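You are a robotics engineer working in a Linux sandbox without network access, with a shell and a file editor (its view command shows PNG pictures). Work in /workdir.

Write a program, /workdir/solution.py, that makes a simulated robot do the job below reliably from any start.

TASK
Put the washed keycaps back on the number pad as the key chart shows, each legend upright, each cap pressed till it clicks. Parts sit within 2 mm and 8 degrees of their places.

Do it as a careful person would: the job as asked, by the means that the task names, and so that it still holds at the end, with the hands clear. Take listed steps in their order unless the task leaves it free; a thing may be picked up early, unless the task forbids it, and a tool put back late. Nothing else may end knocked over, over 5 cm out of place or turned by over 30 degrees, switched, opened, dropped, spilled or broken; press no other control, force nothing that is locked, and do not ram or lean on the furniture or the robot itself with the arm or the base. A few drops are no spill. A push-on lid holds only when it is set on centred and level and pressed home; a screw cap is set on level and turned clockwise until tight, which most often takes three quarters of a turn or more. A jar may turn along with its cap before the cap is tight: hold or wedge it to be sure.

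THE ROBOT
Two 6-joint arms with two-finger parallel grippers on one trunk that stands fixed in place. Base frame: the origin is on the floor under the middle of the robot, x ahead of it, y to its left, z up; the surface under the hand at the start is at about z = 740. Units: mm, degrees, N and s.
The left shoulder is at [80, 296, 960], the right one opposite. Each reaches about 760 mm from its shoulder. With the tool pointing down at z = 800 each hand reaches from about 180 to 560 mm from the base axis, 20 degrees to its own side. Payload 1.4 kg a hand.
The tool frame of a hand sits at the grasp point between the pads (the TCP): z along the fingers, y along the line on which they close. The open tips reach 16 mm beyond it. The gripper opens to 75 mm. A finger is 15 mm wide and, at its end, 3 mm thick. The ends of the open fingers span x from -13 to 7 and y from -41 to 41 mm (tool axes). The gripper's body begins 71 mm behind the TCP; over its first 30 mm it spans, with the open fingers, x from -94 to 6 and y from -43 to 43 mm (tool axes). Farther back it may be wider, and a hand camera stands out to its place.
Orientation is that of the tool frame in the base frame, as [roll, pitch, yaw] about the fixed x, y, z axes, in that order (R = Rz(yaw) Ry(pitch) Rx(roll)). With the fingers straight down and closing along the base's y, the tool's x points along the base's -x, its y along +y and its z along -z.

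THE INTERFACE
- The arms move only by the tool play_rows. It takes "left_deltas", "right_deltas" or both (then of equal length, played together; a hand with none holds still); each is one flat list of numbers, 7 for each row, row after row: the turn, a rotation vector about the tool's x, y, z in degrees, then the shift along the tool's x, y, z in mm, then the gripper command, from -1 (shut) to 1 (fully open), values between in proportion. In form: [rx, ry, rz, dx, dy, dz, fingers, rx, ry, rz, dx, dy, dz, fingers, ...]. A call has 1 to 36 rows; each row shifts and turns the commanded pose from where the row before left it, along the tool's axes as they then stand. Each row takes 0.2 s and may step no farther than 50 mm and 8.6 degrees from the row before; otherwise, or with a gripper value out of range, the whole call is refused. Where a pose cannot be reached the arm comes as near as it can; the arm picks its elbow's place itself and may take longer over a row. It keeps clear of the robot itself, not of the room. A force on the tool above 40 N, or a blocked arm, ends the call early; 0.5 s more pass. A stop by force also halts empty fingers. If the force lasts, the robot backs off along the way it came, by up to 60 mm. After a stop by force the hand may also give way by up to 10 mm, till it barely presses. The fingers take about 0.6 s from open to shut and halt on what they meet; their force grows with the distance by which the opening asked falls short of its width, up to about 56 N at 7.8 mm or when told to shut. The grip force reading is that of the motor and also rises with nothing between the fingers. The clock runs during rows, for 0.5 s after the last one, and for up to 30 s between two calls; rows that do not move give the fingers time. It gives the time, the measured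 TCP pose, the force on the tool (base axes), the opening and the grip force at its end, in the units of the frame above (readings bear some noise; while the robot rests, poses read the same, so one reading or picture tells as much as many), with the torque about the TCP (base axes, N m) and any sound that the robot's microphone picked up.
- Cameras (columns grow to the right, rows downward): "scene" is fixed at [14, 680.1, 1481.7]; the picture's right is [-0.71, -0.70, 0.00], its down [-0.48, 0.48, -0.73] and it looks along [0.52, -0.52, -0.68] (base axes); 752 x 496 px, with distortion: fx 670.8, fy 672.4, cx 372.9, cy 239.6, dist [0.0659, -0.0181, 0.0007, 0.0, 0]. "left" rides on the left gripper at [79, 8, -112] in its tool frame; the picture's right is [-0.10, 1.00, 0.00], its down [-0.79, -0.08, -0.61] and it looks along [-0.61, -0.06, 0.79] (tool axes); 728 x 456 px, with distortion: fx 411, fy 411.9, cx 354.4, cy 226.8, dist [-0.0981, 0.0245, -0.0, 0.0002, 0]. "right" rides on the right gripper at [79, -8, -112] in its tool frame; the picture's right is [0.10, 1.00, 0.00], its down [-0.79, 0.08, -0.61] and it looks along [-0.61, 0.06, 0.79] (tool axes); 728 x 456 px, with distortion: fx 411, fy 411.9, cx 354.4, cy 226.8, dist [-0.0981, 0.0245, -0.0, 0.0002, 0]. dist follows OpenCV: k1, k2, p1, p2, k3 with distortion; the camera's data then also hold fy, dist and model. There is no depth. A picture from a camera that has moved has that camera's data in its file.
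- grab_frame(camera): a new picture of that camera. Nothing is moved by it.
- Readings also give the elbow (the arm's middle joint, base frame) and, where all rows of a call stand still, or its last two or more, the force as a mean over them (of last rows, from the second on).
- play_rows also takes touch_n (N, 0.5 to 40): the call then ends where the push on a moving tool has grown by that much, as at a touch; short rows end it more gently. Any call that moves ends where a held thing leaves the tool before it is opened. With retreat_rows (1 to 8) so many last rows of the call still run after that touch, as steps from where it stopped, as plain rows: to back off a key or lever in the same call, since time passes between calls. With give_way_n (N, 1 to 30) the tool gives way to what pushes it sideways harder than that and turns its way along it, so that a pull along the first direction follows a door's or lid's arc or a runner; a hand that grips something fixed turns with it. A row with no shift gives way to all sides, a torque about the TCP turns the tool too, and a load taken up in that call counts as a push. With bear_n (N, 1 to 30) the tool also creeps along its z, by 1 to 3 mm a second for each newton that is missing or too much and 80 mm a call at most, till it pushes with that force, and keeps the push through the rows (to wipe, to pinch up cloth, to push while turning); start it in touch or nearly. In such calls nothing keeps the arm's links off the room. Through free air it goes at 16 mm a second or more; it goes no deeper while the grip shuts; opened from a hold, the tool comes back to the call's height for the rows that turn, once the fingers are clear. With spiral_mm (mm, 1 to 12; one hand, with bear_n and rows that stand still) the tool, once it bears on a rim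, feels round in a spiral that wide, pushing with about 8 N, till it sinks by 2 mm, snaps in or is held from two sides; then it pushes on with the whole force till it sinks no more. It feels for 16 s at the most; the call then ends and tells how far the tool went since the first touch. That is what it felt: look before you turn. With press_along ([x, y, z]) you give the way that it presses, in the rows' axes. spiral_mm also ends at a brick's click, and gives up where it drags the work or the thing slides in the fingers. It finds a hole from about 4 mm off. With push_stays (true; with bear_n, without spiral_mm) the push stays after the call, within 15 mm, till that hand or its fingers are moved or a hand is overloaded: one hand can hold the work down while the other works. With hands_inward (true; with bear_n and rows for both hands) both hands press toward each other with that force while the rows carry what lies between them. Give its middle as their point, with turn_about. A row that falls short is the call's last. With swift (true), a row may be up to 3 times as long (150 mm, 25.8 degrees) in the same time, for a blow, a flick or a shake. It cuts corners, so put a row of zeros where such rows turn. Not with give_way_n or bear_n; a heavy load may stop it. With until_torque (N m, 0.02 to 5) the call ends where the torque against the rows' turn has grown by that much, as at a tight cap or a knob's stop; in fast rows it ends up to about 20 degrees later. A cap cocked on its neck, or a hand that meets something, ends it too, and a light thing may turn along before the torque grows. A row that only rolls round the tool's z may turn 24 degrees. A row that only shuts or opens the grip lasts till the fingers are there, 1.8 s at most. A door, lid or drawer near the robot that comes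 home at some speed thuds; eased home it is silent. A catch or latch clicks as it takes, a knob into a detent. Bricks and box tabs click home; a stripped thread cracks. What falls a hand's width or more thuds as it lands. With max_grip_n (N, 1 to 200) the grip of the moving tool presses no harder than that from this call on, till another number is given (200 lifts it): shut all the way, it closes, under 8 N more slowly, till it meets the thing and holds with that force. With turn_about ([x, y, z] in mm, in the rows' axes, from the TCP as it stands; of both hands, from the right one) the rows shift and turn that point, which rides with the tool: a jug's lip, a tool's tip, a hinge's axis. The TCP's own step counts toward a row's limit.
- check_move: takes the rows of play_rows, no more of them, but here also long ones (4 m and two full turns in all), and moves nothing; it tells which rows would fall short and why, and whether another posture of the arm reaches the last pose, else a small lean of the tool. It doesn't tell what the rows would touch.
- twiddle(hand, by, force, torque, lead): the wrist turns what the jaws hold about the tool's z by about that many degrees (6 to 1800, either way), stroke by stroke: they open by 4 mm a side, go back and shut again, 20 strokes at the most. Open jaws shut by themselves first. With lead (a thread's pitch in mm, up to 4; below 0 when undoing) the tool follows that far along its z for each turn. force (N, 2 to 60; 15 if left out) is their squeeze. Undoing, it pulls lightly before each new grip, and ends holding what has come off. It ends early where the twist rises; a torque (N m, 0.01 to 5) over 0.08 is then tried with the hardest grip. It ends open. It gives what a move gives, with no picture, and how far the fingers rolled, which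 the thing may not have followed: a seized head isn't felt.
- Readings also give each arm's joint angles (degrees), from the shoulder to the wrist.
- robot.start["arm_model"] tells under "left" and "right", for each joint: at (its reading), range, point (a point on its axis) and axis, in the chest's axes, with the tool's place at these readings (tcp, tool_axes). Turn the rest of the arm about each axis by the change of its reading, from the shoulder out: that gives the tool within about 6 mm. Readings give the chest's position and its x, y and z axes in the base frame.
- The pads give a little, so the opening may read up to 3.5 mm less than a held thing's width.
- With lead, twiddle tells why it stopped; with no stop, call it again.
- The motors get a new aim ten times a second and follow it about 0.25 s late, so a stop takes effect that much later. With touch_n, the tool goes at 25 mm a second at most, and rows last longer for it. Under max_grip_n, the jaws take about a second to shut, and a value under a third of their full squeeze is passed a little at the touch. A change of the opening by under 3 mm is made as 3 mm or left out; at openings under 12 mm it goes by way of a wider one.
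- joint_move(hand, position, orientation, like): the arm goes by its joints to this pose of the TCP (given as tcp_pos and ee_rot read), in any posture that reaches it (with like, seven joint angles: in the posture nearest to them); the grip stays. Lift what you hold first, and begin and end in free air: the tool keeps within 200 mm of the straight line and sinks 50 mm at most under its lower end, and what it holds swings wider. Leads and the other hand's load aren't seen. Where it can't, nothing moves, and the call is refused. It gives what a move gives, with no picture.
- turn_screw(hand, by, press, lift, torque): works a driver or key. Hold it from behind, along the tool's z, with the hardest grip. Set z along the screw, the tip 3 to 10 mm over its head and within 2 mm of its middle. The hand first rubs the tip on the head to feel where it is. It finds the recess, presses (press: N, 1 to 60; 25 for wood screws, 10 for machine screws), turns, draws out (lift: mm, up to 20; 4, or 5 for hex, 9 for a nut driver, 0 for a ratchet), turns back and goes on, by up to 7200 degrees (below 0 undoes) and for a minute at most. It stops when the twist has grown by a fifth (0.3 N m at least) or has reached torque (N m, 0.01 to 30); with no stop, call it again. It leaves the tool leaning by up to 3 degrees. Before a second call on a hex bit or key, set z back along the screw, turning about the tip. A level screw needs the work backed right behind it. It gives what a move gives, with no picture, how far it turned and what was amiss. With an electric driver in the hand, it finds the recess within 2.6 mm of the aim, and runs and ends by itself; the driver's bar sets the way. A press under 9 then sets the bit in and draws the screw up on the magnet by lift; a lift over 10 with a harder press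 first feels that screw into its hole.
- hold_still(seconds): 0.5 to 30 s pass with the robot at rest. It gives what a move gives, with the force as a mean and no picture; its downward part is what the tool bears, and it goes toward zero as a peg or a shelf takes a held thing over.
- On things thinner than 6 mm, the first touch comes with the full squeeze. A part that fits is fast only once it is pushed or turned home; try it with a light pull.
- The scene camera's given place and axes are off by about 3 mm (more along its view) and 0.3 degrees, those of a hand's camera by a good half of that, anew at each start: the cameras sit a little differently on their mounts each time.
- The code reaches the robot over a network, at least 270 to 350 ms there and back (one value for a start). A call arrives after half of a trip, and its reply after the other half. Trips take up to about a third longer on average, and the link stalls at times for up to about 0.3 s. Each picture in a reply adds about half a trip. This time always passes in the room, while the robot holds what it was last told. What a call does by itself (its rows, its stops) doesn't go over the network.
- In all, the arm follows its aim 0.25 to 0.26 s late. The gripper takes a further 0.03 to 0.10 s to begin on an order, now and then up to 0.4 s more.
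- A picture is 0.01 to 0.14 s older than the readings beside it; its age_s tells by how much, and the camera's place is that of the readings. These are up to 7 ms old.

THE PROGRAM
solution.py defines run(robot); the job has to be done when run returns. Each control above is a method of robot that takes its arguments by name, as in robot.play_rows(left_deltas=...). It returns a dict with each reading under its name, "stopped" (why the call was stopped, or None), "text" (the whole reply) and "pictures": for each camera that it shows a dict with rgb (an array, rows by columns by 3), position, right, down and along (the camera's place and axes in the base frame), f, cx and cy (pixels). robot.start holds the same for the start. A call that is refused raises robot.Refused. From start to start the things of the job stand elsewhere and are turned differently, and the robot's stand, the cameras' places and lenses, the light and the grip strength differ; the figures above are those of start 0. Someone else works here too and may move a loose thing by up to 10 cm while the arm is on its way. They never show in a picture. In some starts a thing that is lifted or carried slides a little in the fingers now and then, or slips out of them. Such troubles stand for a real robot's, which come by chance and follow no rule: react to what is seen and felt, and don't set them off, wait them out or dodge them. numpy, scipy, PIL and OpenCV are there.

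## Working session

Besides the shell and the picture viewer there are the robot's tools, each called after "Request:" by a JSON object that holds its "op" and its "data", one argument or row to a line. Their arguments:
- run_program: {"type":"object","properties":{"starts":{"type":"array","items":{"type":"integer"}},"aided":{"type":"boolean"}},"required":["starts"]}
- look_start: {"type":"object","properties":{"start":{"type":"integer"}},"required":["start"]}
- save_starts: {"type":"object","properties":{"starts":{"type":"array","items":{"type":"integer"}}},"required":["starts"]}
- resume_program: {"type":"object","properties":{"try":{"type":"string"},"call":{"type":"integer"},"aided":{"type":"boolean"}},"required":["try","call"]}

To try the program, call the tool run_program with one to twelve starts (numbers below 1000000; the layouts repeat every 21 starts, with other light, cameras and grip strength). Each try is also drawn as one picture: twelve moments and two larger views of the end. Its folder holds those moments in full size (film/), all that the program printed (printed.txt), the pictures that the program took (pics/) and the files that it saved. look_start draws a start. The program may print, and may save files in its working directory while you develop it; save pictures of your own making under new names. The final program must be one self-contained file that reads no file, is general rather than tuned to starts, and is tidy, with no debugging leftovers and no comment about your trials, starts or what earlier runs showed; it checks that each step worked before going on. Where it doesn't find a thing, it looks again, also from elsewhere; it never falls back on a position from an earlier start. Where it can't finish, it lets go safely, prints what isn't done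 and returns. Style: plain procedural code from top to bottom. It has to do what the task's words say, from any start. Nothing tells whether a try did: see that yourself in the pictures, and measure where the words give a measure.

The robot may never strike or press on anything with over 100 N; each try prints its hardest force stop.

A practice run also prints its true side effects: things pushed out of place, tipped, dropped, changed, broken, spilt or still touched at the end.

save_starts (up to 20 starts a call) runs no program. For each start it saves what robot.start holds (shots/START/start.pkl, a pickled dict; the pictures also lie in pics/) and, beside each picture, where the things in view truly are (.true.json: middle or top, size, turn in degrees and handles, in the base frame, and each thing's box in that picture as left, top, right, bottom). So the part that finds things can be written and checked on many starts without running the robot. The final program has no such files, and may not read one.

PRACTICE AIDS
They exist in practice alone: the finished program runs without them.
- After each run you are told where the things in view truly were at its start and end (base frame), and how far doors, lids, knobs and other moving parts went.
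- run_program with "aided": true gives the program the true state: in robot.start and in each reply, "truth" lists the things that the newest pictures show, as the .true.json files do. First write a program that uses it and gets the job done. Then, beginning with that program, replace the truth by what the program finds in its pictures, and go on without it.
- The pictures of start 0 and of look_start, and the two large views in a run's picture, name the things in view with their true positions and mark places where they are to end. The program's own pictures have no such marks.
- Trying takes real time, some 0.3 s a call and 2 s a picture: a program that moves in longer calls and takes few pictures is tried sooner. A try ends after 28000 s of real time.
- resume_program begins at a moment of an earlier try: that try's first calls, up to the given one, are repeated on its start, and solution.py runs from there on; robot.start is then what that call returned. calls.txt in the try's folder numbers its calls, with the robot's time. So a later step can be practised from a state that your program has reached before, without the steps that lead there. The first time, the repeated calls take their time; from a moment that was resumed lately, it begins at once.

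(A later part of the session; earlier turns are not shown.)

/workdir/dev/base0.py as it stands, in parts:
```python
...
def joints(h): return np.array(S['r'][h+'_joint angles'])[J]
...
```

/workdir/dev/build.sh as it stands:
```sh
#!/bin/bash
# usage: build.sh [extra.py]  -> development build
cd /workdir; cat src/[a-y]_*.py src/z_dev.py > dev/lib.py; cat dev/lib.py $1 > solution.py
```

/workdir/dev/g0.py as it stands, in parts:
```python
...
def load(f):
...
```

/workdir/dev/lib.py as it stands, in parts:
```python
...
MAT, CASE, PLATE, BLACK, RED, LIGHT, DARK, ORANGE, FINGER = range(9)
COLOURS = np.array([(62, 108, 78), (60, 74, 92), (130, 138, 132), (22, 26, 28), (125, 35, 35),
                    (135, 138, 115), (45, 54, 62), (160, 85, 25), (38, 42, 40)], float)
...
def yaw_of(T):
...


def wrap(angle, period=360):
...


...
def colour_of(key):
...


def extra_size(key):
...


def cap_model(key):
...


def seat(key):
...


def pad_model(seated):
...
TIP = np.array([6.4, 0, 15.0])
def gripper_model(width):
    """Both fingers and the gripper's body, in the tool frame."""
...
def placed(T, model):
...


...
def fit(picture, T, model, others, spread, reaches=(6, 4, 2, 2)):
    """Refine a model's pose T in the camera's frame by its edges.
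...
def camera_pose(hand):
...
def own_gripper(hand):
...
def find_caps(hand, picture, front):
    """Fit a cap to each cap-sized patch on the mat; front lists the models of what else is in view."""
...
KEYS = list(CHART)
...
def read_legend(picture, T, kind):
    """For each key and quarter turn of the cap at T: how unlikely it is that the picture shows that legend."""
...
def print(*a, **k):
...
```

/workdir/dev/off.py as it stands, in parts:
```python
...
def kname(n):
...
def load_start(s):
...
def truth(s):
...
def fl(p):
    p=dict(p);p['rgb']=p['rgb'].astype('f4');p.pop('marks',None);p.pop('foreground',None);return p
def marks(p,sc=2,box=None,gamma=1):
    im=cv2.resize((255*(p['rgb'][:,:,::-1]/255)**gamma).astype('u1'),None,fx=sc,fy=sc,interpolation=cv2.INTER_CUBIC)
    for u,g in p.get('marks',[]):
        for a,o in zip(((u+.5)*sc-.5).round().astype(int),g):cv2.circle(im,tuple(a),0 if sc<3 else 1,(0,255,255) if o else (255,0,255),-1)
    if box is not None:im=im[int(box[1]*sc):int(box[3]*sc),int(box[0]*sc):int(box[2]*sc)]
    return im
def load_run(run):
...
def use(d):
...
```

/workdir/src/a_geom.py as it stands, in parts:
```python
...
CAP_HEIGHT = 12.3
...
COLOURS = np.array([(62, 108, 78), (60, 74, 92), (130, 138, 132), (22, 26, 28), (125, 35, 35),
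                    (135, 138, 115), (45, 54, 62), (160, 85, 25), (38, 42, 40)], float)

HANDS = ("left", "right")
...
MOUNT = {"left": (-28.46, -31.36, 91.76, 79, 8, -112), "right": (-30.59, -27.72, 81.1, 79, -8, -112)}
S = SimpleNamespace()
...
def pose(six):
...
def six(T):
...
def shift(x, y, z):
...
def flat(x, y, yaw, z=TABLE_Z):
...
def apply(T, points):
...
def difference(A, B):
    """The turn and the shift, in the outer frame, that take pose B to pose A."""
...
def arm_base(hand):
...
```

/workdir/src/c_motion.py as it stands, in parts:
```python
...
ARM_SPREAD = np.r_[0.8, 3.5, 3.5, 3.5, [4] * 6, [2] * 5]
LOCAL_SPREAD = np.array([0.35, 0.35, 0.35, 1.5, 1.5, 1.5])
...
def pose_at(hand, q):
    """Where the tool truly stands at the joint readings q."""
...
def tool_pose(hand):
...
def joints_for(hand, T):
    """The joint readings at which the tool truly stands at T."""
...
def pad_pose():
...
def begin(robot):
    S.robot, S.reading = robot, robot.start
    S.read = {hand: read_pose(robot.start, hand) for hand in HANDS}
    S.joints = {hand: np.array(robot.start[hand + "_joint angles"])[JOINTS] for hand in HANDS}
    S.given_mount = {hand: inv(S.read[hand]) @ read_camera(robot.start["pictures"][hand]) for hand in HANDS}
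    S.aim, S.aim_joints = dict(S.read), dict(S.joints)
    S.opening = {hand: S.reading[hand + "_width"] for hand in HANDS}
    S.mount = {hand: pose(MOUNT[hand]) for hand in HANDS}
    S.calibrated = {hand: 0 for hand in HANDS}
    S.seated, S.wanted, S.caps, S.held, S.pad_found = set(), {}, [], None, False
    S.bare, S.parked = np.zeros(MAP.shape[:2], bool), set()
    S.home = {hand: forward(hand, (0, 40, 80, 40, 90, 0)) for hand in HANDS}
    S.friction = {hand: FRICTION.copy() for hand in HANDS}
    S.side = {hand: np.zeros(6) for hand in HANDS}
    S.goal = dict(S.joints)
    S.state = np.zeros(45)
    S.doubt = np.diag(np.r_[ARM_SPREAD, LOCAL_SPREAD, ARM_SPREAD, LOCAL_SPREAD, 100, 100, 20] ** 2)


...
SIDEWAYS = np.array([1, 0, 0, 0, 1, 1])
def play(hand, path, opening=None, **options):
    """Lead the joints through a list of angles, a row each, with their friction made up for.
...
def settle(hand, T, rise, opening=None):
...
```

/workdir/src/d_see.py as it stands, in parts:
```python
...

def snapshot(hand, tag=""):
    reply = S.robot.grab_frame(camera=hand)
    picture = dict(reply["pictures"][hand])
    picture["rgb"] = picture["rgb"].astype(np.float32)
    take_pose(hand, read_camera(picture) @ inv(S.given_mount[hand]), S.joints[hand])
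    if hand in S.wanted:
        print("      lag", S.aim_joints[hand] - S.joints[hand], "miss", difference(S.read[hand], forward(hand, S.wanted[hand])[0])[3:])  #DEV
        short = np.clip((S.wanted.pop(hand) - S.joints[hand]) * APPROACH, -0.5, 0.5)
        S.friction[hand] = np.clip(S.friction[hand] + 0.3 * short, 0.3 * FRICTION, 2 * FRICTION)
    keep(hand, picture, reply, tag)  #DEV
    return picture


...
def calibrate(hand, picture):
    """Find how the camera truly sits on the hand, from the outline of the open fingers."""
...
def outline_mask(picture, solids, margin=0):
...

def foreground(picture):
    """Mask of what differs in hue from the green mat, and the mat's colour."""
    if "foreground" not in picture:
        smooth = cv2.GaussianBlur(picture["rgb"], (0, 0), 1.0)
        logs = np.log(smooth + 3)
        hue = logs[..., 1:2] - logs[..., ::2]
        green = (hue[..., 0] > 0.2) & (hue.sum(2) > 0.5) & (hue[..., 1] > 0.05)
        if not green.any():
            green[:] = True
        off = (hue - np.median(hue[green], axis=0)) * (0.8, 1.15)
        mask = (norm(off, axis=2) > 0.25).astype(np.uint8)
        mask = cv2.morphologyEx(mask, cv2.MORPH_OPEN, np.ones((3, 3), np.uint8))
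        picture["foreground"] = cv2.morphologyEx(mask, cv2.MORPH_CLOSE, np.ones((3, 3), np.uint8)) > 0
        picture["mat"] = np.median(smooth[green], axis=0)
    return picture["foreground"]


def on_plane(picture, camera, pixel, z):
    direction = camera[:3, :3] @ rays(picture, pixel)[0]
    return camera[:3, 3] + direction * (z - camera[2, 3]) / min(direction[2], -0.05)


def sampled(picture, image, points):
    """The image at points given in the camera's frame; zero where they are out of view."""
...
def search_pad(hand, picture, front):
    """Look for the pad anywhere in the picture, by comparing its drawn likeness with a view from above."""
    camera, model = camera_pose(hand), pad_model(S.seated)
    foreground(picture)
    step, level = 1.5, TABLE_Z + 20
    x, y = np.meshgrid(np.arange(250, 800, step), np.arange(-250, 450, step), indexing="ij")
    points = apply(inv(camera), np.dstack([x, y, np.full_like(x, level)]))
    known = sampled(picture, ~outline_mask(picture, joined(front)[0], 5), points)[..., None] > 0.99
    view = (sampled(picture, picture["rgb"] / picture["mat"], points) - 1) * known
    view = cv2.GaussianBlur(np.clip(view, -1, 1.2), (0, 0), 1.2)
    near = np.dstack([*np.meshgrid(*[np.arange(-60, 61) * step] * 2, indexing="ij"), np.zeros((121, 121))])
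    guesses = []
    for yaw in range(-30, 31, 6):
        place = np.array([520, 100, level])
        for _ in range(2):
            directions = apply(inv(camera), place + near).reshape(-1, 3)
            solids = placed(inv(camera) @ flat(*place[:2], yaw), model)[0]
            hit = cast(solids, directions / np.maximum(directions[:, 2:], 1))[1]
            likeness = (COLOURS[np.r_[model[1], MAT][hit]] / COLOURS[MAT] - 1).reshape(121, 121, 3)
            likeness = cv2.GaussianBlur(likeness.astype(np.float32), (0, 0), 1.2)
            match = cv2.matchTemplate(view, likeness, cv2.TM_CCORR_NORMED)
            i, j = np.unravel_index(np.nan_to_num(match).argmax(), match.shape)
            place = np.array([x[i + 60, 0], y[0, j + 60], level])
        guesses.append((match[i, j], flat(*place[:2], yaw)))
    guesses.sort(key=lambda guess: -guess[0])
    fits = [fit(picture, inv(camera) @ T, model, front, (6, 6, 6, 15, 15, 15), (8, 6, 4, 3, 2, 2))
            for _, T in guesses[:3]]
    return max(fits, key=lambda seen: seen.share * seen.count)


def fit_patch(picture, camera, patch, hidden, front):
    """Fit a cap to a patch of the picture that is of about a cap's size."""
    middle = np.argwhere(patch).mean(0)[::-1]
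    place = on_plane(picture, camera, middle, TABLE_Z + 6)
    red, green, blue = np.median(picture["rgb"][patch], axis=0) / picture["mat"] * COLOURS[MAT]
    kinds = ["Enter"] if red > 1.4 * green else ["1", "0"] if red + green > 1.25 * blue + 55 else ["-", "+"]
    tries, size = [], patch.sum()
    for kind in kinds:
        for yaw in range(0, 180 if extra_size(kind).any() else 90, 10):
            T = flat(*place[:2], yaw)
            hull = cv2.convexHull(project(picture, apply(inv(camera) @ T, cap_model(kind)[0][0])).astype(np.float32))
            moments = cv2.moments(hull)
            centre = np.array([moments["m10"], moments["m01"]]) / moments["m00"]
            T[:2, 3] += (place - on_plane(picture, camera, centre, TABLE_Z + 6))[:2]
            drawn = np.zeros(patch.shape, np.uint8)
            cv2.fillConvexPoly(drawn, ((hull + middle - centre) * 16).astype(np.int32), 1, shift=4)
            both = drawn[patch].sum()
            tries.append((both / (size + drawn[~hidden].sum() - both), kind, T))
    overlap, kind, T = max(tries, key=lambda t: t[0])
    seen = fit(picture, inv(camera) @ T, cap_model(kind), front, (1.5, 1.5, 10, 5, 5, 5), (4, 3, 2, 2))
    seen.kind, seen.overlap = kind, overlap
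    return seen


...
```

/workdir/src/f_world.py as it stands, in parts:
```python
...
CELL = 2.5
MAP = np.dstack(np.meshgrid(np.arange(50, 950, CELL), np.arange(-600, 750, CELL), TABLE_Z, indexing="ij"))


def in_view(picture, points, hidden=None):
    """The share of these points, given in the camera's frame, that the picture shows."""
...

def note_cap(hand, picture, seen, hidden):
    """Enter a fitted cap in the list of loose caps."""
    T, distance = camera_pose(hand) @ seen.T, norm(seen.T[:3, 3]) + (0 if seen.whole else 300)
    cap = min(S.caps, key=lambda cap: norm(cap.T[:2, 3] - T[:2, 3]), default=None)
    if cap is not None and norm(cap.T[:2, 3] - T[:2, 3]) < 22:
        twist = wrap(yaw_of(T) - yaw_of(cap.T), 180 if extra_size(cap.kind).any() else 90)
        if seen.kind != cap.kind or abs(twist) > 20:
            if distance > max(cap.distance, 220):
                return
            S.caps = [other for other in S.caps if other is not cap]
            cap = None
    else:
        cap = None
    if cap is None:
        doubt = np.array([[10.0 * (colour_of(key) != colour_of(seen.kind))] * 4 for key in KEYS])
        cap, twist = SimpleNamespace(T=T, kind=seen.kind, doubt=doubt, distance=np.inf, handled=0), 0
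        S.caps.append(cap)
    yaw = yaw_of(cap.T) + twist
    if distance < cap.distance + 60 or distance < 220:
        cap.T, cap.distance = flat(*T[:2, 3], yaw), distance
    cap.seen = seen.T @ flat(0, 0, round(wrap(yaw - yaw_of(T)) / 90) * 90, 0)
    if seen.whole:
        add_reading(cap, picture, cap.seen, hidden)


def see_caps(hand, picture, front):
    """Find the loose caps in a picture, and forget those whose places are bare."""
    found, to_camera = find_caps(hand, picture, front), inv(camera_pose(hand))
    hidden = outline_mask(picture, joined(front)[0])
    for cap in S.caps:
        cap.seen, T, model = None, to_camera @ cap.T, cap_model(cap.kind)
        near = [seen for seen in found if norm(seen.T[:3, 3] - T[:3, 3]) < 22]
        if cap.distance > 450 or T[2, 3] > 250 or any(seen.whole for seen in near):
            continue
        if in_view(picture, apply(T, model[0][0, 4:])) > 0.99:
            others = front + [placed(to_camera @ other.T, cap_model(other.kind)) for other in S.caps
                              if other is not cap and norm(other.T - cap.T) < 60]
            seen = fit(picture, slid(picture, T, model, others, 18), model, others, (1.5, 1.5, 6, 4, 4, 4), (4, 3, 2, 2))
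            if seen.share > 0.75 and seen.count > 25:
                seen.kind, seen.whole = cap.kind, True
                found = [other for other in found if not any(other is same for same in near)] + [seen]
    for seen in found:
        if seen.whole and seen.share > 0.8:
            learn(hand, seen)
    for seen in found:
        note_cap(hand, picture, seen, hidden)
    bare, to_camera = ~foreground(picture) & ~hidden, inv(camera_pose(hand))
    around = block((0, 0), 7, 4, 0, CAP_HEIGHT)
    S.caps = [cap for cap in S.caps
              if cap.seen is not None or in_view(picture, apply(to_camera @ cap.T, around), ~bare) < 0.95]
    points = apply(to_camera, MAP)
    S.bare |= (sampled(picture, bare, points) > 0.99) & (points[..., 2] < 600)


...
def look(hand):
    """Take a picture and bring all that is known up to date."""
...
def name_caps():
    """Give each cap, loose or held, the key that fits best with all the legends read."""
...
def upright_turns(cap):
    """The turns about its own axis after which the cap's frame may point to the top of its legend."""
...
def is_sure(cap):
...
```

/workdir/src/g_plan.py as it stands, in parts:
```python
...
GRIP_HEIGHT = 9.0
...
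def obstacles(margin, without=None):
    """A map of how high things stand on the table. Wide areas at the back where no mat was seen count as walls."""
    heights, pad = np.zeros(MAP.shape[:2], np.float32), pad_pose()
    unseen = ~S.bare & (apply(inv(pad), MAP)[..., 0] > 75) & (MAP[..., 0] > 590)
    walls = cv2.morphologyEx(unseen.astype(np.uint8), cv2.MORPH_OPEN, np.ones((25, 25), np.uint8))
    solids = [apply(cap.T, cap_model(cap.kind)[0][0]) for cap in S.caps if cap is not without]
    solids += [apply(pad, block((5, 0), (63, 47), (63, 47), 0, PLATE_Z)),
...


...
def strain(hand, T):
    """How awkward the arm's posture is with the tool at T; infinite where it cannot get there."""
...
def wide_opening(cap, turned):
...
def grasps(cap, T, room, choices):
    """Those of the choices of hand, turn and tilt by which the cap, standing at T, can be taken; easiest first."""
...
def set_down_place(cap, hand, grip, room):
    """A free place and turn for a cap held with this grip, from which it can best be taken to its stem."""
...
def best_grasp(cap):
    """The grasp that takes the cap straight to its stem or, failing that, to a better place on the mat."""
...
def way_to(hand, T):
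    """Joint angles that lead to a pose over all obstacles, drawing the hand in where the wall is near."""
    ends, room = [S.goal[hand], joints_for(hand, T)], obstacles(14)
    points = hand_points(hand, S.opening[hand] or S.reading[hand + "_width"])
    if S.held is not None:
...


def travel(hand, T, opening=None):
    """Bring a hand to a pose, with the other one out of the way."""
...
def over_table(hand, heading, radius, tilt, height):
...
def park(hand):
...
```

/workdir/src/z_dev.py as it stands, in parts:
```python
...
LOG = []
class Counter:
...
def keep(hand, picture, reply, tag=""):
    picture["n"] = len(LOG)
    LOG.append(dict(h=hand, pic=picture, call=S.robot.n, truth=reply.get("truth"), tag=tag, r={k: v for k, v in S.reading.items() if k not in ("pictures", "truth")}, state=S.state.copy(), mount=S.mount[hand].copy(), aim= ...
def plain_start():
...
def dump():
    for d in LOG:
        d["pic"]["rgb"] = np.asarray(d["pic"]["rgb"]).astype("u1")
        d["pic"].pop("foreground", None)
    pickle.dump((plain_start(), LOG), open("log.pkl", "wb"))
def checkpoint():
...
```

View /workdir/dev/v.png

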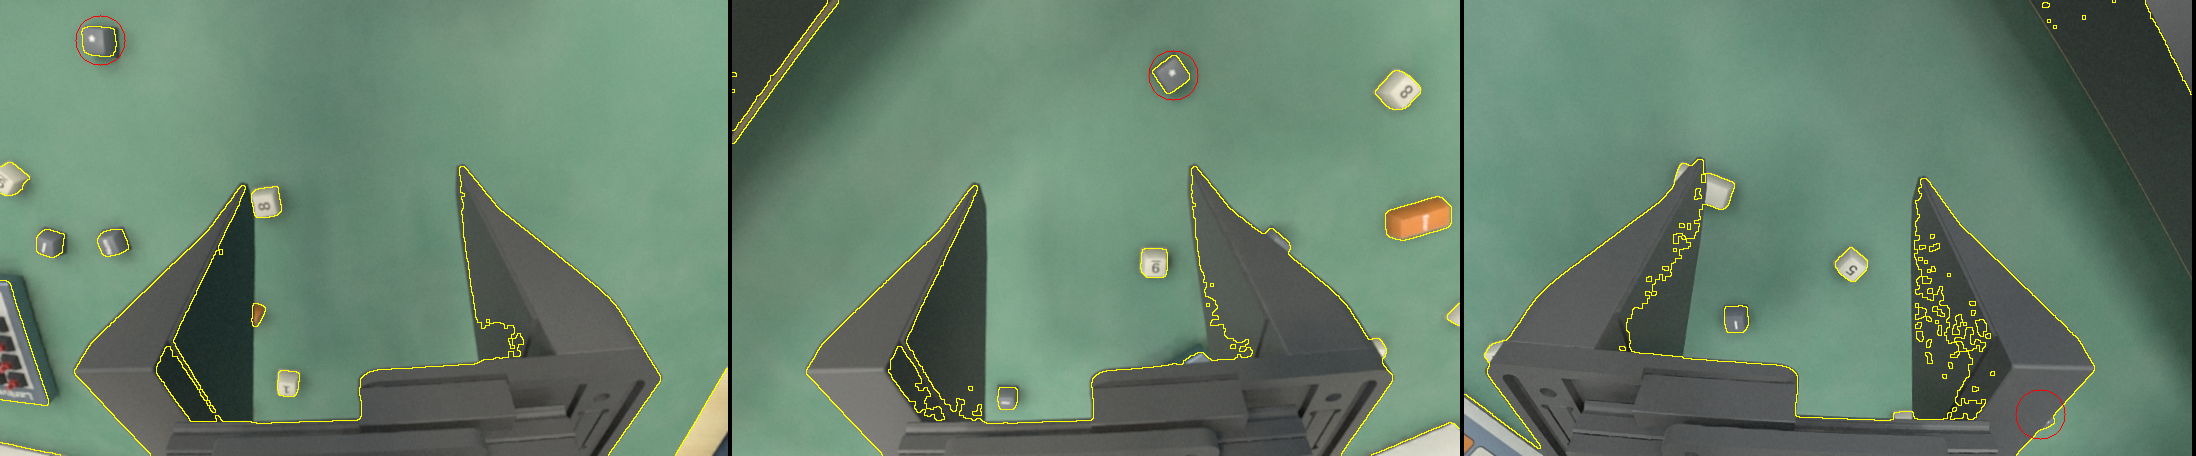

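```bash
cd /workdir; cat > dev/p3.py <<'E'
from off import *
import lib
# statistics of all patch fits against truth
R=[]
for run in sys.argv[1:]:
    log=load_run(run);th=truth(int(run.split('start')[1]))
    for d in log:
        for t in d['truth']:
            if 'keycap' in t['name']:th[kname(t['name'])]=t
    for i,d in enumerate(log):
        h,p=use(d);got=[];orig=lib.fit_patch
        def fp(picture,camera,patch,hidden,front):
            s=orig(picture,camera,patch,hidden,front);s.col=np.median(picture['rgb'][patch],axis=0)/picture['mat']*COLOURS[MAT];s.cut=(cv2.dilate(patch.astype('u1'),np.ones((5,5)))&np.pad(hidden[2:-2,2:-2],2,constant_values=True)).any();got.append(s);return s
        lib.fit_patch=fp;find_caps(h,p,[own_gripper(h)]);lib.fit_patch=orig
        for s in got:
            F=camera_pose(h)@s.T;k=min(th,key=lambda k:norm(th[k]['centre'][:2]-F[:2,3]));e=norm(th[k]['centre'][:2]-F[:2,3])
            if e<22 and not s.cut:R.append((run[-2:],i,k,s.kind,s.overlap,s.share,s.count,norm(s.T[:3,3]),s.col,wrap(yaw_of(F)-th[k]['yaw'],90),colour_of(k)==colour_of(s.kind) and extra_size(k).any()==extra_size(s.kind).any()))
for c in(LIGHT,DARK,ORANGE):
    A=[r for r in R if colour_of(r[2])==c];print(c,len(A),'share',np.percentile([r[5] for r in A],[2,10,50]),'overlap',np.percentile([r[4] for r in A],[2,10,50]),'yaw',np.percentile([abs(r[9]) for r in A],[50,90,98]))
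    C=np.array([r[8] for r in A]);print('   col',np.percentile(C,[0,5,50,95,100],axis=0).round().tolist(),'b/r',np.percentile(C[:,2]/C[:,0],[0,5,50,95,100]))
for r in R:
    if r[5]<.7 or not r[-1] or r[4]<.7:print('%s %d %s %s ov %.2f sh %.2f %d d %.0f %s yaw %.0f %s'%r)
E
python3 dev/p3.py 015_start15 015_start14 015_start3
```

```text
5 185 share [0.7  0.79 0.93] overlap [0.79 0.83 0.89] yaw [0.81 2.42 4.47]
   col [[91.0, 109.0, 89.0], [103.0, 121.0, 96.0], [122.0, 143.0, 113.0], [142.0, 166.0, 132.0], [162.0, 187.0, 149.0]] b/r [0.88 0.89 0.92 0.97 0.99]
6 74 share [0.4  0.51 0.75] overlap [0.73 0.76 0.81] yaw [ 1.06  2.64 10.05]
   col [[38.0, 49.0, 48.0], [46.0, 60.0, 56.0], [56.0, 70.0, 66.0], [69.0, 86.0, 80.0], [78.0, 96.0, 90.0]] b/r [1.14 1.15 1.18 1.24 1.28]
7 14 share [0.85 0.98 1.  ] overlap [0.88 0.9  0.92] yaw [0.44 1.16 1.43]
   col [[100.0, 65.0, 28.0], [109.0, 69.0, 29.0], [132.0, 87.0, 36.0], [142.0, 96.0, 40.0], [143.0, 96.0, 42.0]] b/r [0.24 0.25 0.27 0.31 0.33]
15 5 * - ov 0.80 sh 0.64 18 d 290 [47.38 61.27 58.21] yaw -1 True
15 6 Num - ov 0.79 sh 0.64 25 d 259 [55.46 69.83 65.58] yaw -1 True
15 6 2 1 ov 0.79 sh 0.66 27 d 327 [125.97 147.21 113.27] yaw 2 True
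15 8 + + ov 0.89 sh 0.64 43 d 206 [57.47 70.94 66.17] yaw -1 True
15 9 + 0 ov 0.83 sh 0.43 29 d 233 [77.7  96.31 90.13] yaw -1 False
15 10 + 0 ov 0.83 sh 0.44 28 d 261 [77.82 96.05 89.28] yaw -1 False
15 15 Num - ov 0.80 sh 0.57 29 d 209 [50.64 63.72 59.81] yaw -0 True
15 19 - - ov 0.78 sh 0.67 20 d 277 [59.09 74.74 68.74] yaw -2 True
15 23 - - ov 0.86 sh 0.47 28 d 201 [56.67 70.92 66.36] yaw -1 True
15 26 7 1 ov 0.84 sh 0.70 16 d 433 [105.26 123.46  95.81] yaw 18 True
15 27 - - ov 0.88 sh 0.69 35 d 212 [53.03 67.7  63.5 ] yaw -0 True
14 1 + + ov 0.83 sh 0.68 30 d 300 [53.16 65.71 62.  ] yaw -3 True
14 5 Num - ov 0.79 sh 0.61 19 d 272 [52.89 65.59 61.13] yaw 0 True
14 10 + + ov 0.87 sh 0.51 35 d 196 [56.78 68.35 64.57] yaw 1 True
14 12 * - ov 0.87 sh 0.64 27 d 205 [50.2  64.72 61.17] yaw -2 True
14 15 Num - ov 0.83 sh 0.60 21 d 235 [41.96 53.7  51.53] yaw -2 True
14 16 Num - ov 0.85 sh 0.66 27 d 210 [51.31 65.3  61.78] yaw -2 True
14 19 / - ov 0.85 sh 0.64 30 d 199 [46.12 60.56 58.87] yaw -1 True
14 23 4 1 ov 0.86 sh 0.65 22 d 359 [109.64 128.93 100.91] yaw -1 True
14 23 * - ov 0.76 sh 0.46 12 d 416 [51.84 68.76 63.91] yaw -15 True
14 23 3 1 ov 0.86 sh 0.56 14 d 459 [111.34 130.84 102.59] yaw 3 True
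14 24 Num - ov 0.74 sh 0.55 11 d 448 [45.73 60.12 56.56] yaw 1 True
14 27 - - ov 0.85 sh 0.56 24 d 207 [53.74 68.77 64.02] yaw 0 True
t3 0 Num - ov 0.81 sh 0.63 24 d 258 [56.52 70.29 66.13] yaw 2 True
t3 0 / - ov 0.79 sh 0.65 22 d 259 [59.21 75.08 70.59] yaw 2 True
t3 5 Num 1 ov 0.79 sh 0.29 11 d 275 [70.97 89.85 82.69] yaw 10 False
t3 6 * 1 ov 0.76 sh 0.38 16 d 303 [70.46 86.76 80.64] yaw 1 False
t3 7 * - ov 0.84 sh 0.46 22 d 257 [61.69 76.97 71.24] yaw 0 True
t3 8 Num - ov 0.87 sh 0.57 25 d 222 [58.86 73.84 68.5 ] yaw 2 True
t3 9 * - ov 0.82 sh 0.64 27 d 208 [66.87 84.71 78.52] yaw 0 True
t3 10 Num - ov 0.87 sh 0.56 27 d 201 [55.31 68.96 64.46] yaw 1 True
t3 11 Num - ov 0.85 sh 0.67 29 d 207 [59.08 73.73 69.1 ] yaw 1 True
t3 19 - - ov 0.81 sh 0.64 21 d 261 [63.15 78.67 73.2 ] yaw -2 True
t3 20 Enter 0 ov 0.87 sh 0.80 24 d 455 [115.96  85.61  37.85] yaw -1 False
t3 26 - - ov 0.86 sh 0.51 25 d 204 [54.77 69.08 64.13] yaw -0 True
```

```bash
cd /workdir; python3 - <<'E'
s=open('src/d_see.py').read()
i=s.index('def foreground');j=s.index('def on_plane')
s=s[:i]+s[j:]
s=s.replace('''def snapshot(hand, tag=""):
    reply = S.robot.grab_frame(camera=hand)
    picture = dict(reply["pictures"][hand])
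    picture["rgb"] = picture["rgb"].astype(np.float32)
''','''def developed(picture):
    """A copy of the picture with its colours balanced on the green mat, and a mask of what is not mat."""
    rgb = picture["rgb"].astype(np.float32)
    smooth = cv2.GaussianBlur(rgb, (0, 0), 1.0)
    logs = np.log(smooth + 3)
    hue = logs[..., 1:2] - logs[..., ::2]
    green = (hue[..., 0] > 0.2) & (hue.sum(2) > 0.5) & (hue[..., 1] > 0.05)
    if not green.any():
        green[:] = True
    mask = (norm((hue - np.median(hue[green], axis=0)) * (0.8, 1.15), axis=2) > 0.25).astype(np.uint8)
    for operation in (cv2.MORPH_OPEN, cv2.MORPH_CLOSE):
        mask = cv2.morphologyEx(mask, operation, np.ones((3, 3), np.uint8))
    gain = COLOURS[MAT] / np.maximum(np.median(smooth[green], axis=0), 1)
    return dict(picture, rgb=rgb * gain.astype(np.float32), things=mask > 0)


def snapshot(hand, tag=""):
    reply = S.robot.grab_frame(camera=hand)
    picture = developed(reply["pictures"][hand])
''')
s=s.replace('    foreground(picture)\n','').replace('picture["rgb"] / picture["mat"], points','picture["rgb"] / COLOURS[MAT], points').replace('foreground(picture)','picture["things"]')
s=s.replace('''    red, green, blue = np.median(picture["rgb"][patch], axis=0) / picture["mat"] * COLOURS[MAT]
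    kinds = ["Enter"] if red > 1.4 * green else ["1", "0"] if red + green > 1.25 * blue + 55 else ["-", "+"]''','''    red, _, blue = np.median(picture["rgb"][patch], axis=0)
    kinds = ["Enter"] if blue < 0.58 * red else ["1", "0"] if blue < 1.06 * red else ["-", "+"]''')
open('src/d_see.py','w').write(s)
s=open('src/f_world.py').read().replace('foreground(picture)','picture["things"]');open('src/f_world.py','w').write(s)
s=open('src/z_dev.py').read()
s=s.replace('''pic=picture,''','''pic=dict(reply["pictures"][hand], marks=picture.setdefault("marks", [])),''')
s=s.replace('''    for d in LOG:
        d["pic"]["rgb"] = np.asarray(d["pic"]["rgb"]).astype("u1")
        d["pic"].pop("foreground", None)
''','')
open('src/z_dev.py','w').write(s)
s=open('dev/off.py').read()
s=s.replace("p=dict(p);p['rgb']=p['rgb'].astype('f4');p.pop('marks',None);p.pop('foreground',None);return p","p=developed(p);p.pop('marks',None);return p").replace("(p['rgb'][:,:,::-1]/255)","np.clip(p['rgb'][:,:,::-1]/255,0,1)")
open('dev/off.py','w').write(s)
s=open('dev/p3.py').read().replace("/picture['mat']*COLOURS[MAT]","").replace("R=[]\n","R=[];COLOURS[DARK]=eval(sys.argv.pop(1))\n")
s=s.replace("    C=np.array","    continue\n    C=np.array").replace("if r[5]<.7 or not r[-1] or r[4]<.7:","if r[5]<.5 or not r[-1] or r[4]<.7:").replace("'yaw',np.perc","'dz',np.percentile([r[10] for r in A],[10,50,90]),'yaw',np.perc").replace("90),colour_of(k)","90),F[2,3]-740,colour_of(k)").replace("yaw %.0f %s'","yaw %.0f %.1f %s'")
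open('dev/p3.py','w').write(s)
E
bash dev/build.sh; for c in 45,54,62 62,76,74 70,86,84 75,92,90; do echo $c; python3 dev/p3.py $c 015_start15 015_start14 015_start3; done
```

```text
45,54,62
5 185 share [0.69 0.79 0.93] overlap [0.79 0.83 0.89] dz [-1.68  0.12  2.21] yaw [0.84 2.3  4.66]
6 74 share [0.47 0.59 0.79] overlap [0.73 0.76 0.81] dz [-1.66  0.07  2.18] yaw [1.04 2.27 8.36]
7 14 share [0.98 0.98 1.  ] overlap [0.88 0.9  0.92] dz [-1.33  0.58  1.62] yaw [0.45 0.79 1.2 ]
15 23 - - ov 0.86 sh 0.47 28 d 201 [56.67 70.92 66.36] yaw -1 1.6 True
14 23 * - ov 0.76 sh 0.46 12 d 416 [51.84 68.76 63.91] yaw -15 -0.0 True
t3 7 * - ov 0.84 sh 0.46 22 d 257 [61.69 76.97 71.24] yaw 0 2.2 True
62,76,74
5 185 share [0.69 0.79 0.93] overlap [0.79 0.83 0.89] dz [-1.68  0.12  2.21] yaw [0.84 2.3  4.66]
6 74 share [0.49 0.6  0.82] overlap [0.73 0.76 0.81] dz [-1.74  0.07  2.03] yaw [1.04 2.1  8.15]
7 14 share [0.98 0.98 1.  ] overlap [0.88 0.9  0.92] dz [-1.33  0.58  1.62] yaw [0.45 0.79 1.2 ]
14 23 * - ov 0.76 sh 0.42 11 d 416 [51.84 68.76 63.91] yaw -13 0.1 True
t3 7 * - ov 0.84 sh 0.48 23 d 257 [61.69 76.97 71.24] yaw 0 2.3 True
70,86,84
5 185 share [0.69 0.79 0.93] overlap [0.79 0.83 0.89] dz [-1.68  0.12  2.21] yaw [0.84 2.3  4.66]
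6 74 share [0.57 0.69 0.92] overlap [0.73 0.76 0.81] dz [-1.47  0.05  1.84] yaw [0.99 2.13 7.69]
7 14 share [0.98 0.98 1.  ] overlap [0.88 0.9  0.92] dz [-1.33  0.58  1.62] yaw [0.45 0.79 1.2 ]
75,92,90
5 185 share [0.69 0.79 0.93] overlap [0.79 0.83 0.89] dz [-1.68  0.12  2.21] yaw [0.84 2.3  4.66]
6 73 share [0.19 0.32 0.47] overlap [0.73 0.76 0.81] dz [-1.61 -0.8  -0.18] yaw [ 2.42 18.33 25.61]
7 14 share [0.98 0.98 1.  ] overlap [0.88 0.9  0.92] dz [-1.33  0.58  1.62] yaw [0.45 0.79 1.2 ]
15 1 - - ov 0.70 sh 0.38 12 d 315 [52.89 67.75 61.76] yaw -8 -0.8 True
15 2 * - ov 0.80 sh 0.40 16 d 244 [57.67 72.13 68.63] yaw -4 -1.0 True
15 5 * - ov 0.80 sh 0.36 10 d 290 [47.38 61.27 58.21] yaw -5 -0.5 True
15 6 Num - ov 0.79 sh 0.36 14 d 259 [55.46 69.83 65.58] yaw -1 -0.9 True
15 8 + + ov 0.89 sh 0.49 33 d 209 [57.47 70.94 66.17] yaw -2 -0.6 True
15 9 + + ov 0.83 sh 0.42 30 d 224 [77.7  96.31 90.13] yaw -2 -0.5 True
15 12 * - ov 0.85 sh 0.33 11 d 257 [40.01 52.45 51.24] yaw -7 -0.3 True
15 13 * - ov 0.83 sh 0.44 20 d 207 [50.41 64.59 61.54] yaw -4 -1.1 True
15 14 Num - ov 0.85 sh 0.42 22 d 205 [55.56 70.44 66.61] yaw -0 -2.7 True
15 15 Num - ov 0.80 sh 0.42 18 d 210 [50.64 63.72 59.81] yaw 1 -0.6 True
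15 19 + + ov 0.81 sh 0.47 27 d 306 [65.88 83.8  78.11] yaw 0 -1.3 True
15 19 - - ov 0.78 sh 0.43 13 d 278 [59.09 74.74 68.74] yaw 5 -1.0 True
15 22 - - ov 0.77 sh 0.38 13 d 308 [54.65 69.13 63.85] yaw 17 -0.4 True
15 23 - - ov 0.86 sh 0.47 27 d 203 [56.67 70.92 66.36] yaw -1 -0.2 True
15 25 * - ov 0.75 sh 0.48 10 d 440 [46.6  60.06 56.14] yaw 29 -0.5 True
14 3 / - ov 0.79 sh 0.41 15 d 331 [55.65 71.84 67.88] yaw -3 -0.9 True
14 5 Num - ov 0.79 sh 0.48 14 d 275 [52.89 65.59 61.13] yaw 1 -1.2 True
14 5 + + ov 0.77 sh 0.39 16 d 413 [62.16 78.29 72.59] yaw -2 -1.1 True
14 6 * - ov 0.79 sh 0.43 15 d 312 [64.87 83.94 75.96] yaw 3 -1.2 True
14 18 / - ov 0.81 sh 0.35 9 d 302 [37.64 49.43 47.62] yaw 17 -0.8 True
14 24 + + ov 0.84 sh 0.49 21 d 309 [56.71 72.35 67.33] yaw -0 -1.0 True
14 26 - - ov 0.75 sh 0.36 12 d 301 [59.07 74.95 69.29] yaw 19 -0.8 True
t3 0 Num - ov 0.81 sh 0.24 9 d 259 [56.52 70.29 66.13] yaw 5 -0.6 True
t3 0 / - ov 0.79 sh 0.45 15 d 260 [59.21 75.08 70.59] yaw -1 -1.1 True
t3 1 - - ov 0.77 sh 0.17 7 d 286 [54.86 70.62 64.2 ] yaw -26 0.2 True
t3 5 Num - ov 0.79 sh 0.39 15 d 273 [70.97 89.85 82.69] yaw 3 -1.0 True
t3 5 / - ov 0.74 sh 0.39 16 d 296 [68.73 86.33 80.21] yaw 7 -0.8 True
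t3 6 * - ov 0.76 sh 0.30 13 d 304 [70.46 86.76 80.64] yaw -4 -1.2 True
t3 6 / - ov 0.76 sh 0.19 6 d 366 [56.22 70.99 65.83] yaw -25 -1.3 True
t3 6 Num - ov 0.80 sh 0.27 9 d 336 [61.47 77.12 72.41] yaw 12 -0.8 True
t3 9 * - ov 0.82 sh 0.42 17 d 211 [66.87 84.71 78.52] yaw -1 -1.2 True
t3 10 Num - ov 0.87 sh 0.47 23 d 202 [55.31 68.96 64.46] yaw 2 -0.7 True
t3 10 / - ov 0.82 sh 0.36 15 d 209 [61.63 77.35 72.3 ] yaw 2 -1.2 True
t3 10 - - ov 0.77 sh 0.18 7 d 304 [51.36 65.24 60.98] yaw -25 -0.2 True
t3 11 Num - ov 0.85 sh 0.38 16 d 210 [59.08 73.73 69.1 ] yaw -1 -0.6 True
t3 12 + + ov 0.80 sh 0.49 20 d 368 [61.43 78.61 72.69] yaw 2 -0.8 True
t3 13 Num - ov 0.83 sh 0.35 20 d 219 [67.52 83.63 78.41] yaw 1 -0.6 True
t3 13 / - ov 0.79 sh 0.33 18 d 249 [58.9  75.18 69.7 ] yaw 2 -1.0 True
t3 15 / - ov 0.78 sh 0.20 8 d 285 [56.39 71.74 67.19] yaw -22 -0.4 True
t3 17 - - ov 0.79 sh 0.37 11 d 357 [50.8  66.12 62.48] yaw 6 -0.7 True
t3 19 - - ov 0.81 sh 0.38 12 d 263 [63.15 78.67 73.2 ] yaw -7 -1.7 True
t3 20 Num - ov 0.81 sh 0.32 10 d 373 [52.29 68.32 62.57] yaw -6 -2.4 True
t3 21 + + ov 0.79 sh 0.48 25 d 350 [55.61 70.16 64.93] yaw 1 -0.6 True
```

```bash
cd /workdir; sed -i 's/(135, 138, 115), (45, 54, 62)/(135, 138, 115), (69, 85, 83)/' src/a_geom.py
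python3 - <<'E'
s=open('src/c_motion.py').read()
s=s.replace('''    S.bare, S.parked = np.zeros(MAP.shape[:2], bool), set()
''','''    S.bare, S.parked = np.zeros(MAP.shape[:2], bool), set()
    S.unknown, S.views = search_area(), survey_views()
''')
s=s.replace('''    S.doubt = np.diag(np.r_[ARM_SPREAD, LOCAL_SPREAD, ARM_SPREAD, LOCAL_SPREAD, 100, 100, 20] ** 2)
''','''    S.doubt = np.diag(np.r_[ARM_SPREAD, LOCAL_SPREAD, ARM_SPREAD, LOCAL_SPREAD, 100, 100, 20] ** 2)
''')
s+='''def rise(hand, height):
    """Go straight up from where the tool stands."""
    T = pose_at(hand, S.goal[hand])
    path = [joints_for(hand, shift(0, 0, height * part) @ T) for part in (0.04, 0.1, 0.2, 0.35, 0.55, 0.8, 1)]
    play(hand, [np.where(SIDEWAYS, S.goal[hand], q) for q in path])


def push(hand, T, depths):
    """Aim the tool at these depths below a pose; what it meets is pressed by the joints' spring."""
    q = joints_for(hand, T)
    down = (q - joints_for(hand, shift(0, 0, 10) @ T)) / 10
    return play(hand, [np.where(SIDEWAYS, S.goal[hand], q + down * depth) for depth in depths])


def ease_off(hand):
    """Take the push off the tool, so that it stays where it is when the fingers open."""
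    start, end = S.aim_joints[hand], S.joints[hand]
    friction, S.friction[hand] = S.friction[hand], np.zeros(6)
    play(hand, [(start + end) / 2, end, end])
    S.friction[hand], S.side[hand] = friction, np.zeros(6)


'''
open('src/c_motion.py','w').write(s)
s=open('src/f_world.py').read()
s=s.replace('''    S.caps = [cap for cap in S.caps
              if cap.seen is not None or in_view(picture, apply(to_camera @ cap.T, around), ~bare) < 0.95]
''','''    for cap in list(S.caps):
        if cap.seen is None and in_view(picture, apply(to_camera @ cap.T, around), ~bare) > 0.95:
            lose(cap, cap.T)
''')
s=s.replace('''def note_cap(''','''def lose(cap, T):
    """Forget a cap, and mark the mat around T for a new search."""
    print("   LOSE", getattr(cap, "key", None), T[:3, 3])  #DEV
    S.caps = [other for other in S.caps if other is not cap]
    S.unknown[norm(COARSE[..., :2] - T[:2, 3], axis=2) < 130] = 3


def note_cap(''')
s=s.replace('''indexing="ij"))

''','''indexing="ij"))
COARSE = MAP[::6, ::6]

''',1)
open('src/f_world.py','w').write(s)
s=open('src/g_plan.py').read()
s=s.replace('''    ends, room = [S.goal[hand], joints_for(hand, T)], obstacles(14)
''','''    ends, (heights, walls) = [S.goal[hand], joints_for(hand, T)], obstacles(14)
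    room = np.maximum(heights, CAP_HEIGHT), walls
''')
s=s.replace('''    heights, pad = np.zeros(MAP.shape[:2], np.float32), pad_pose()
    unseen = ~S.bare & (apply(inv(pad), MAP)[..., 0] > 75) & (MAP[..., 0] > 590)
''','''    heights, pad = np.zeros(MAP.shape[:2], np.float32), pad_pose()
    unseen = ~S.bare & (MAP[..., 0] > 600) & (norm(MAP - pad[:3, 3], axis=2) > 80)
''')
open('src/g_plan.py','w').write(s)
E
cat > src/h_act.py <<'E'
# ---------------------------------------------------------------- searching the table

def search_area():
    reach = np.min([norm((COARSE - arm_base(hand))[..., :2], axis=2) for hand in HANDS], axis=0)
    return 1.0 * ((reach < 760) & (COARSE[..., 0] > 220) & (abs(COARSE[..., 1] - 80) < 500))


def survey_views():
    """Poses from which to look over the table, and how well each shows each part of it."""
    views = []
    for hand in HANDS:
        picture, mount = S.robot.start["pictures"][hand], pose(MOUNT[hand])
        shown = ~outline_mask(picture, apply(inv(mount), gripper_model(75)[0]), 15)
        shown = np.pad(shown[20:-20, 20:-20], 20)
        for inward in range(-24, 41, 8):
            for radius, tilt in ((280, -15), (400, -5), (485, 14), (500, 28)):
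                T = over_table(hand, -inward if hand == "left" else inward, radius, tilt, 115)
                points = apply(inv(T @ mount), COARSE)
                sharpness = np.clip((470 - norm(points, axis=2)) / 200, 0, 1)
                views.append(SimpleNamespace(hand=hand, T=T, shows=sampled(picture, shown, points) * sharpness))
    return views


def look_from(view):
    travel(view.hand, view.T, 75)
    look(view.hand)
    S.unknown *= 1 - 0.85 * view.shows


def look_at(hand, place):
    """Look from where this hand sees a place on the table best."""
    near = norm(COARSE[..., :2] - place, axis=2) < 90
    look_from(max((view for view in S.views if view.hand == hand), key=lambda view: view.shows[near].sum()))


def explore():
    """Look where most is still unknown; False if no view would show much."""
    def worth(view):
        return (view.shows * S.unknown).sum() * (0.6 if view.hand in S.parked else 1)

    view = max(S.views, key=lambda view: worth(view) / (1 + norm(view.T[:3, 3] - S.read[view.hand][:3, 3]) / 800))
    print("EXPLORE", view.hand, view.T[:3, 3], "worth %.0f" % worth(view), "caps", len(S.caps))  #DEV
    if worth(view) < 12:
        return False
    look_from(view)
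    return True


def survey():
    """Find the pad with both hands' cameras, and then all the caps."""
    look_at("left", (480, 100))
    while not S.pad_found and explore():
        pass
    if not S.pad_found:
        return
    look_at("right", pad_pose()[:2, 3])
    while sum(cap.distance < 450 for cap in S.caps) < len(KEYS) and explore():
        pass


# ---------------------------------------------------------------- handling a cap

def holding(hand):
    """Is the cap still between the fingers? If not, open them and have it looked for."""
    if S.held is not None and S.reading[hand + "_width"] < 9:
        print("   DROPPED", S.held.key)  #DEV
        lose(S.held, tool_pose(hand))
        S.held = None
        play(hand, [S.goal[hand]], 35)
    return S.held is not None


def is_listed(cap):
    return any(other is cap for other in S.caps)


def hover_over(cap):
    """Look at a cap from just above until it is clear how to take it. Gives that grasp."""
    grasp = best_grasp(cap)
    for _ in range(3):
        if grasp is None:
            return None
        print("  hover", cap.key, grasp.hand, grasp.turned, grasp.tilt, "cost %.1f" % grasp.cost, cap.T[:2, 3], "yaw %.0f" % yaw_of(cap.T))  #DEV
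        travel(grasp.hand, shift(0, 0, 32) @ cap.T @ grasp.grip, wide_opening(cap, grasp.turned))
        key, turns = cap.key, upright_turns(cap)
        look(grasp.hand)
        name_caps()
        if not is_listed(cap) or cap.seen is None or cap.key != key:
            return None
        if set(turns) == set(upright_turns(cap)) and grasps(cap, cap.T, obstacles(3, cap), {(grasp.hand, grasp.turned, grasp.tilt): 0}):
            return grasp
        grasp = best_grasp(cap)
    return None


def pick(cap):
    """Take a cap from the mat and measure how it is held. Gives the hand that holds it."""
    grasp = hover_over(cap)
    if grasp is None:
        return None
    hand, along = grasp.hand, flat(0, 0, -grasp.turned, 0)
    for attempt in range(5):
        settle(hand, cap.T @ grasp.grip, 14)
        look(hand)
        if not is_listed(cap) or cap.seen is None:
            break
        grip = inv(cap.seen) @ inv(S.mount[hand])
        ahead, aside, height = apply(along @ grip, TIP)
        twist = difference(along @ grip, along @ grasp.grip)[:3]
        print("  at cap", np.array([ahead, aside, height]), twist)  #DEV
        slack = 1 + 0.25 * attempt
        if abs(ahead) < 2 * slack and abs(aside) < 3 * slack and abs(height - GRIP_HEIGHT) < 1.4 * slack and norm(twist[::2]) < 4 * slack:
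            play(hand, [S.goal[hand]] * 2, 0, max_grip_n=25)
            S.caps = [other for other in S.caps if other is not cap]
            S.held, cap.grip = cap, shift(*(along[:3, :3].T @ (0, -aside, -1))) @ grip
            cap.handled += 1
            break
    rise(hand, 30)
    if not holding(hand):
        return None
    look(hand)
    name_caps()
    return hand


def let_go(hand, opening):
    ease_off(hand)
    play(hand, [S.goal[hand]] * 3, opening)
    S.held = None
    rise(hand, 32)


def set_down(hand):
    """Stand the held cap on a free place of the mat, turned so that it can be taken to its stem."""
    cap = S.held
    cap.T = tool_pose(hand) @ inv(cap.grip)
    for attempt in range(3):
        place = set_down_place(cap, hand, cap.grip, obstacles(4))[1]
        if place is None:
            place = flat(*cap.T[:2, 3], yaw_of(cap.T))
        print("  set down", cap.key, hand, place[:2, 3], "yaw %.0f" % yaw_of(place))  #DEV
        travel(hand, shift(0, 0, 26) @ place @ cap.grip)
        if not holding(hand):
            return
        look(hand)
        if all(norm((other.T - place)[:2, 3]) > 30 for other in S.caps):
            break
    T = place @ cap.grip
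    settle(hand, shift(0, 0, 6) @ T, 12)
    push(hand, T, (-3, 0, 3, 6, 8, 8))
    if holding(hand):
        let_go(hand, S.reading[hand + "_width"] + 18)
        cap.T, cap.distance = place, 200
        S.caps.append(cap)
        look(hand)


def can_seat(hand):
    """If the held cap is known for sure and held so that this hand can seat it, turn its frame upright."""
    cap = S.held
    if cap.key is None or cap.seen is None or not is_sure(cap):
        return False
    for turned in upright_turns(cap):
        grip = flat(0, 0, -turned, 0) @ cap.grip
        ahead, _, height = apply(grip, TIP)
        if abs(wrap(yaw_of(grip) - 180)) < 20 and abs(ahead) < 5 and 5 < height < 11.5 and strain(hand, pad_pose() @ seat(cap.key) @ grip) < np.inf:
            cap.grip, cap.kind, cap.doubt = grip, cap.key, np.roll(cap.doubt, -turned // 90, axis=1)
            return True
    return False


def off_seat(hand):
    """Look, and tell how the held cap is turned and shifted from its seat."""
    look(hand)
    if S.pad_seen is None or S.held.seen is None:
        return None
    off = six(inv(S.pad_seen @ seat(S.held.key)) @ S.held.seen)
    print("  off seat", off, "F", S.reading[hand + "_force"], true_of_key(S.held.key))  #DEV
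    return off


def seat_cap(hand):
    """Set the held cap on its stem and press it till it clicks. The cap stays in the hand if that fails."""
    cap = S.held
    above = lambda height: pad_pose() @ shift(0, 0, height) @ seat(cap.key) @ cap.grip
    travel(hand, above(26))
    if not holding(hand):
        return
    look(hand)
    for attempt in range(6):
        if not can_seat(hand):
            return
        settle(hand, above(14), 10)
        off = off_seat(hand) if holding(hand) else None
        if off is None or norm(off[3:5]) > 1.3 + 0.3 * attempt or norm(off[:3]) > 4 + attempt:
            if not holding(hand):
                return
            continue
        clicked = "snap" in push(hand, above(0), (-11, -8, -6, -4, -2, 0, 3, 6, 9, 9))
        off = off_seat(hand) if holding(hand) else None
        if clicked or off is not None and norm(off[3:5]) < 2 and off[5] < 2.6:
            T = above(0)
            for depth in (20, 30, 40, 50):
                if not clicked:
                    clicked = "snap" in push(hand, T, (depth - 7, depth - 3, depth, depth))
            print("  clicked", clicked)  #DEV
            let_go(hand, S.reading[hand + "_width"] + 3.3)
            S.seated.add(cap.key)
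            picture = look(hand)
            check_seat(hand, picture, cap.key)
            return
        if not holding(hand):
            return
        ease_off(hand)
        rise(hand, 24)


def check_seat(hand, picture, key):
    """How a seated cap is turned and shifted from its seat."""
    if S.pad_seen is None:
        return None
    others = [own_gripper(hand), placed(S.pad_seen, pad_model(S.seated - {key}))]
    seen = fit(picture, S.pad_seen @ seat(key), cap_model(key), others, (1, 1, 4, 1.5, 1.5, 1), (4, 3, 2, 2))
    doubt = read_legend(picture, seen.T, key)
    print("  SEATED", key, "%.2f %d" % (seen.share, seen.count), six(inv(S.pad_seen @ seat(key)) @ seen.T), "legend", doubt[KEYS.index(key)], true_of_key(key))  #DEV


# ---------------------------------------------------------------- the job

ORDER = ("-", "*", "/", "Num", "+", "9", "8", "7", "6", "5", "4", "Enter", "3", "2", "1", ".", "0")


def next_cap():
    """The first cap in order that can be taken, searching for those that are missing."""
    for key in ORDER:
        while key not in S.seated:
            name_caps()
            cap = next((cap for cap in S.caps if cap.key == key), None)
            if cap is not None and S.misses[key] < 6 and best_grasp(cap) is not None:
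                return cap
            if not explore():
                break
    return None


def work():
    S.misses = {key: 0 for key in KEYS}
    survey()
    searches = 0
    while S.pad_found and len(S.seated) < len(KEYS) and searches < 2:
        checkpoint()  #DEV
        cap = next_cap()
        if cap is None:
            S.unknown, searches = search_area(), searches + 1
            continue
        S.misses[cap.key] += 1
        print("CAP", cap.key, "time %.0f" % S.reading["time_s"], true_of_key(cap.key))  #DEV
        hand = pick(cap)
        if hand is not None and can_seat(hand):
            seat_cap(hand)
        if S.held is not None:
            set_down(hand)
        if len(S.seated) >= STOP_AFTER:  #DEV
            break  #DEV


E
cat >> src/z_dev.py <<'E'
STOP_AFTER = 99
NAMES = dict(zip("0123456789", "zero one two three four five six seven eight nine".split()), **{"Num": "num", "/": "slash", "*": "star", "-": "minus", "+": "plus", "Enter": "enter", ".": "point"})
def true_of_key(key):
    return [(t["centre"], t["yaw"], t["tilt"], t["foot_top_z"]) for t in S.robot.truth or [] if "keycap" in t["name"] and (NAMES.get(key, "?") in t["name"] or key == "." and "dot" in t["name"])]
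E
grep -h '"name"' -o -r shots/1/pics/000_scene.true.json | head -1; python3 -c "
import json;print([t['name'] for s in (1,2) for t in json.load(open(f'shots/{s}/pics/000_scene.true.json'))['things']])"
cat > dev/r1.py <<'E'
STOP_AFTER = 3
def run(robot):
    try:
        begin(Counter(robot))
        for hand in HANDS:
            calibrate(hand, developed(robot.start["pictures"][hand]))
        work()
        for hand in HANDS:
            if hand not in S.parked: park(hand)
    finally:
        dump()
E
bash dev/build.sh dev/r1.py; python3 -c "
import sys;sys.path.insert(0,'dev')
from off import *
t=time.time();load_start(0);print(time.time()-t,len(S.views),[ (v.shows*S.unknown).sum().round() for v in S.views[:12]])"
```

```text
"name"
['num lock keycap', 'slash keycap', 'star keycap', 'minus keycap', 'digit seven keycap', 'digit eight keycap', 'digit nine keycap', 'plus keycap', 'digit four keycap', 'digit five keycap', 'digit six keycap', 'digit one keycap', 'digit two keycap', 'digit three keycap', 'enter keycap', 'digit zero keycap', 'num lock keycap', 'star keycap', 'minus keycap', 'digit seven keycap', 'digit eight keycap', 'digit nine keycap', 'plus keycap', 'digit four keycap', 'digit five keycap', 'digit six keycap', 'digit one keycap', 'digit two keycap', 'digit three keycap', 'enter keycap', 'digit zero keycap', 'decimal point keycap']
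0.04175209999084473 72 [237.0, 221.0, 181.0, 156.0, 258.0, 247.0, 231.0, 203.0, 274.0, 274.0, 266.0, 239.0]
```

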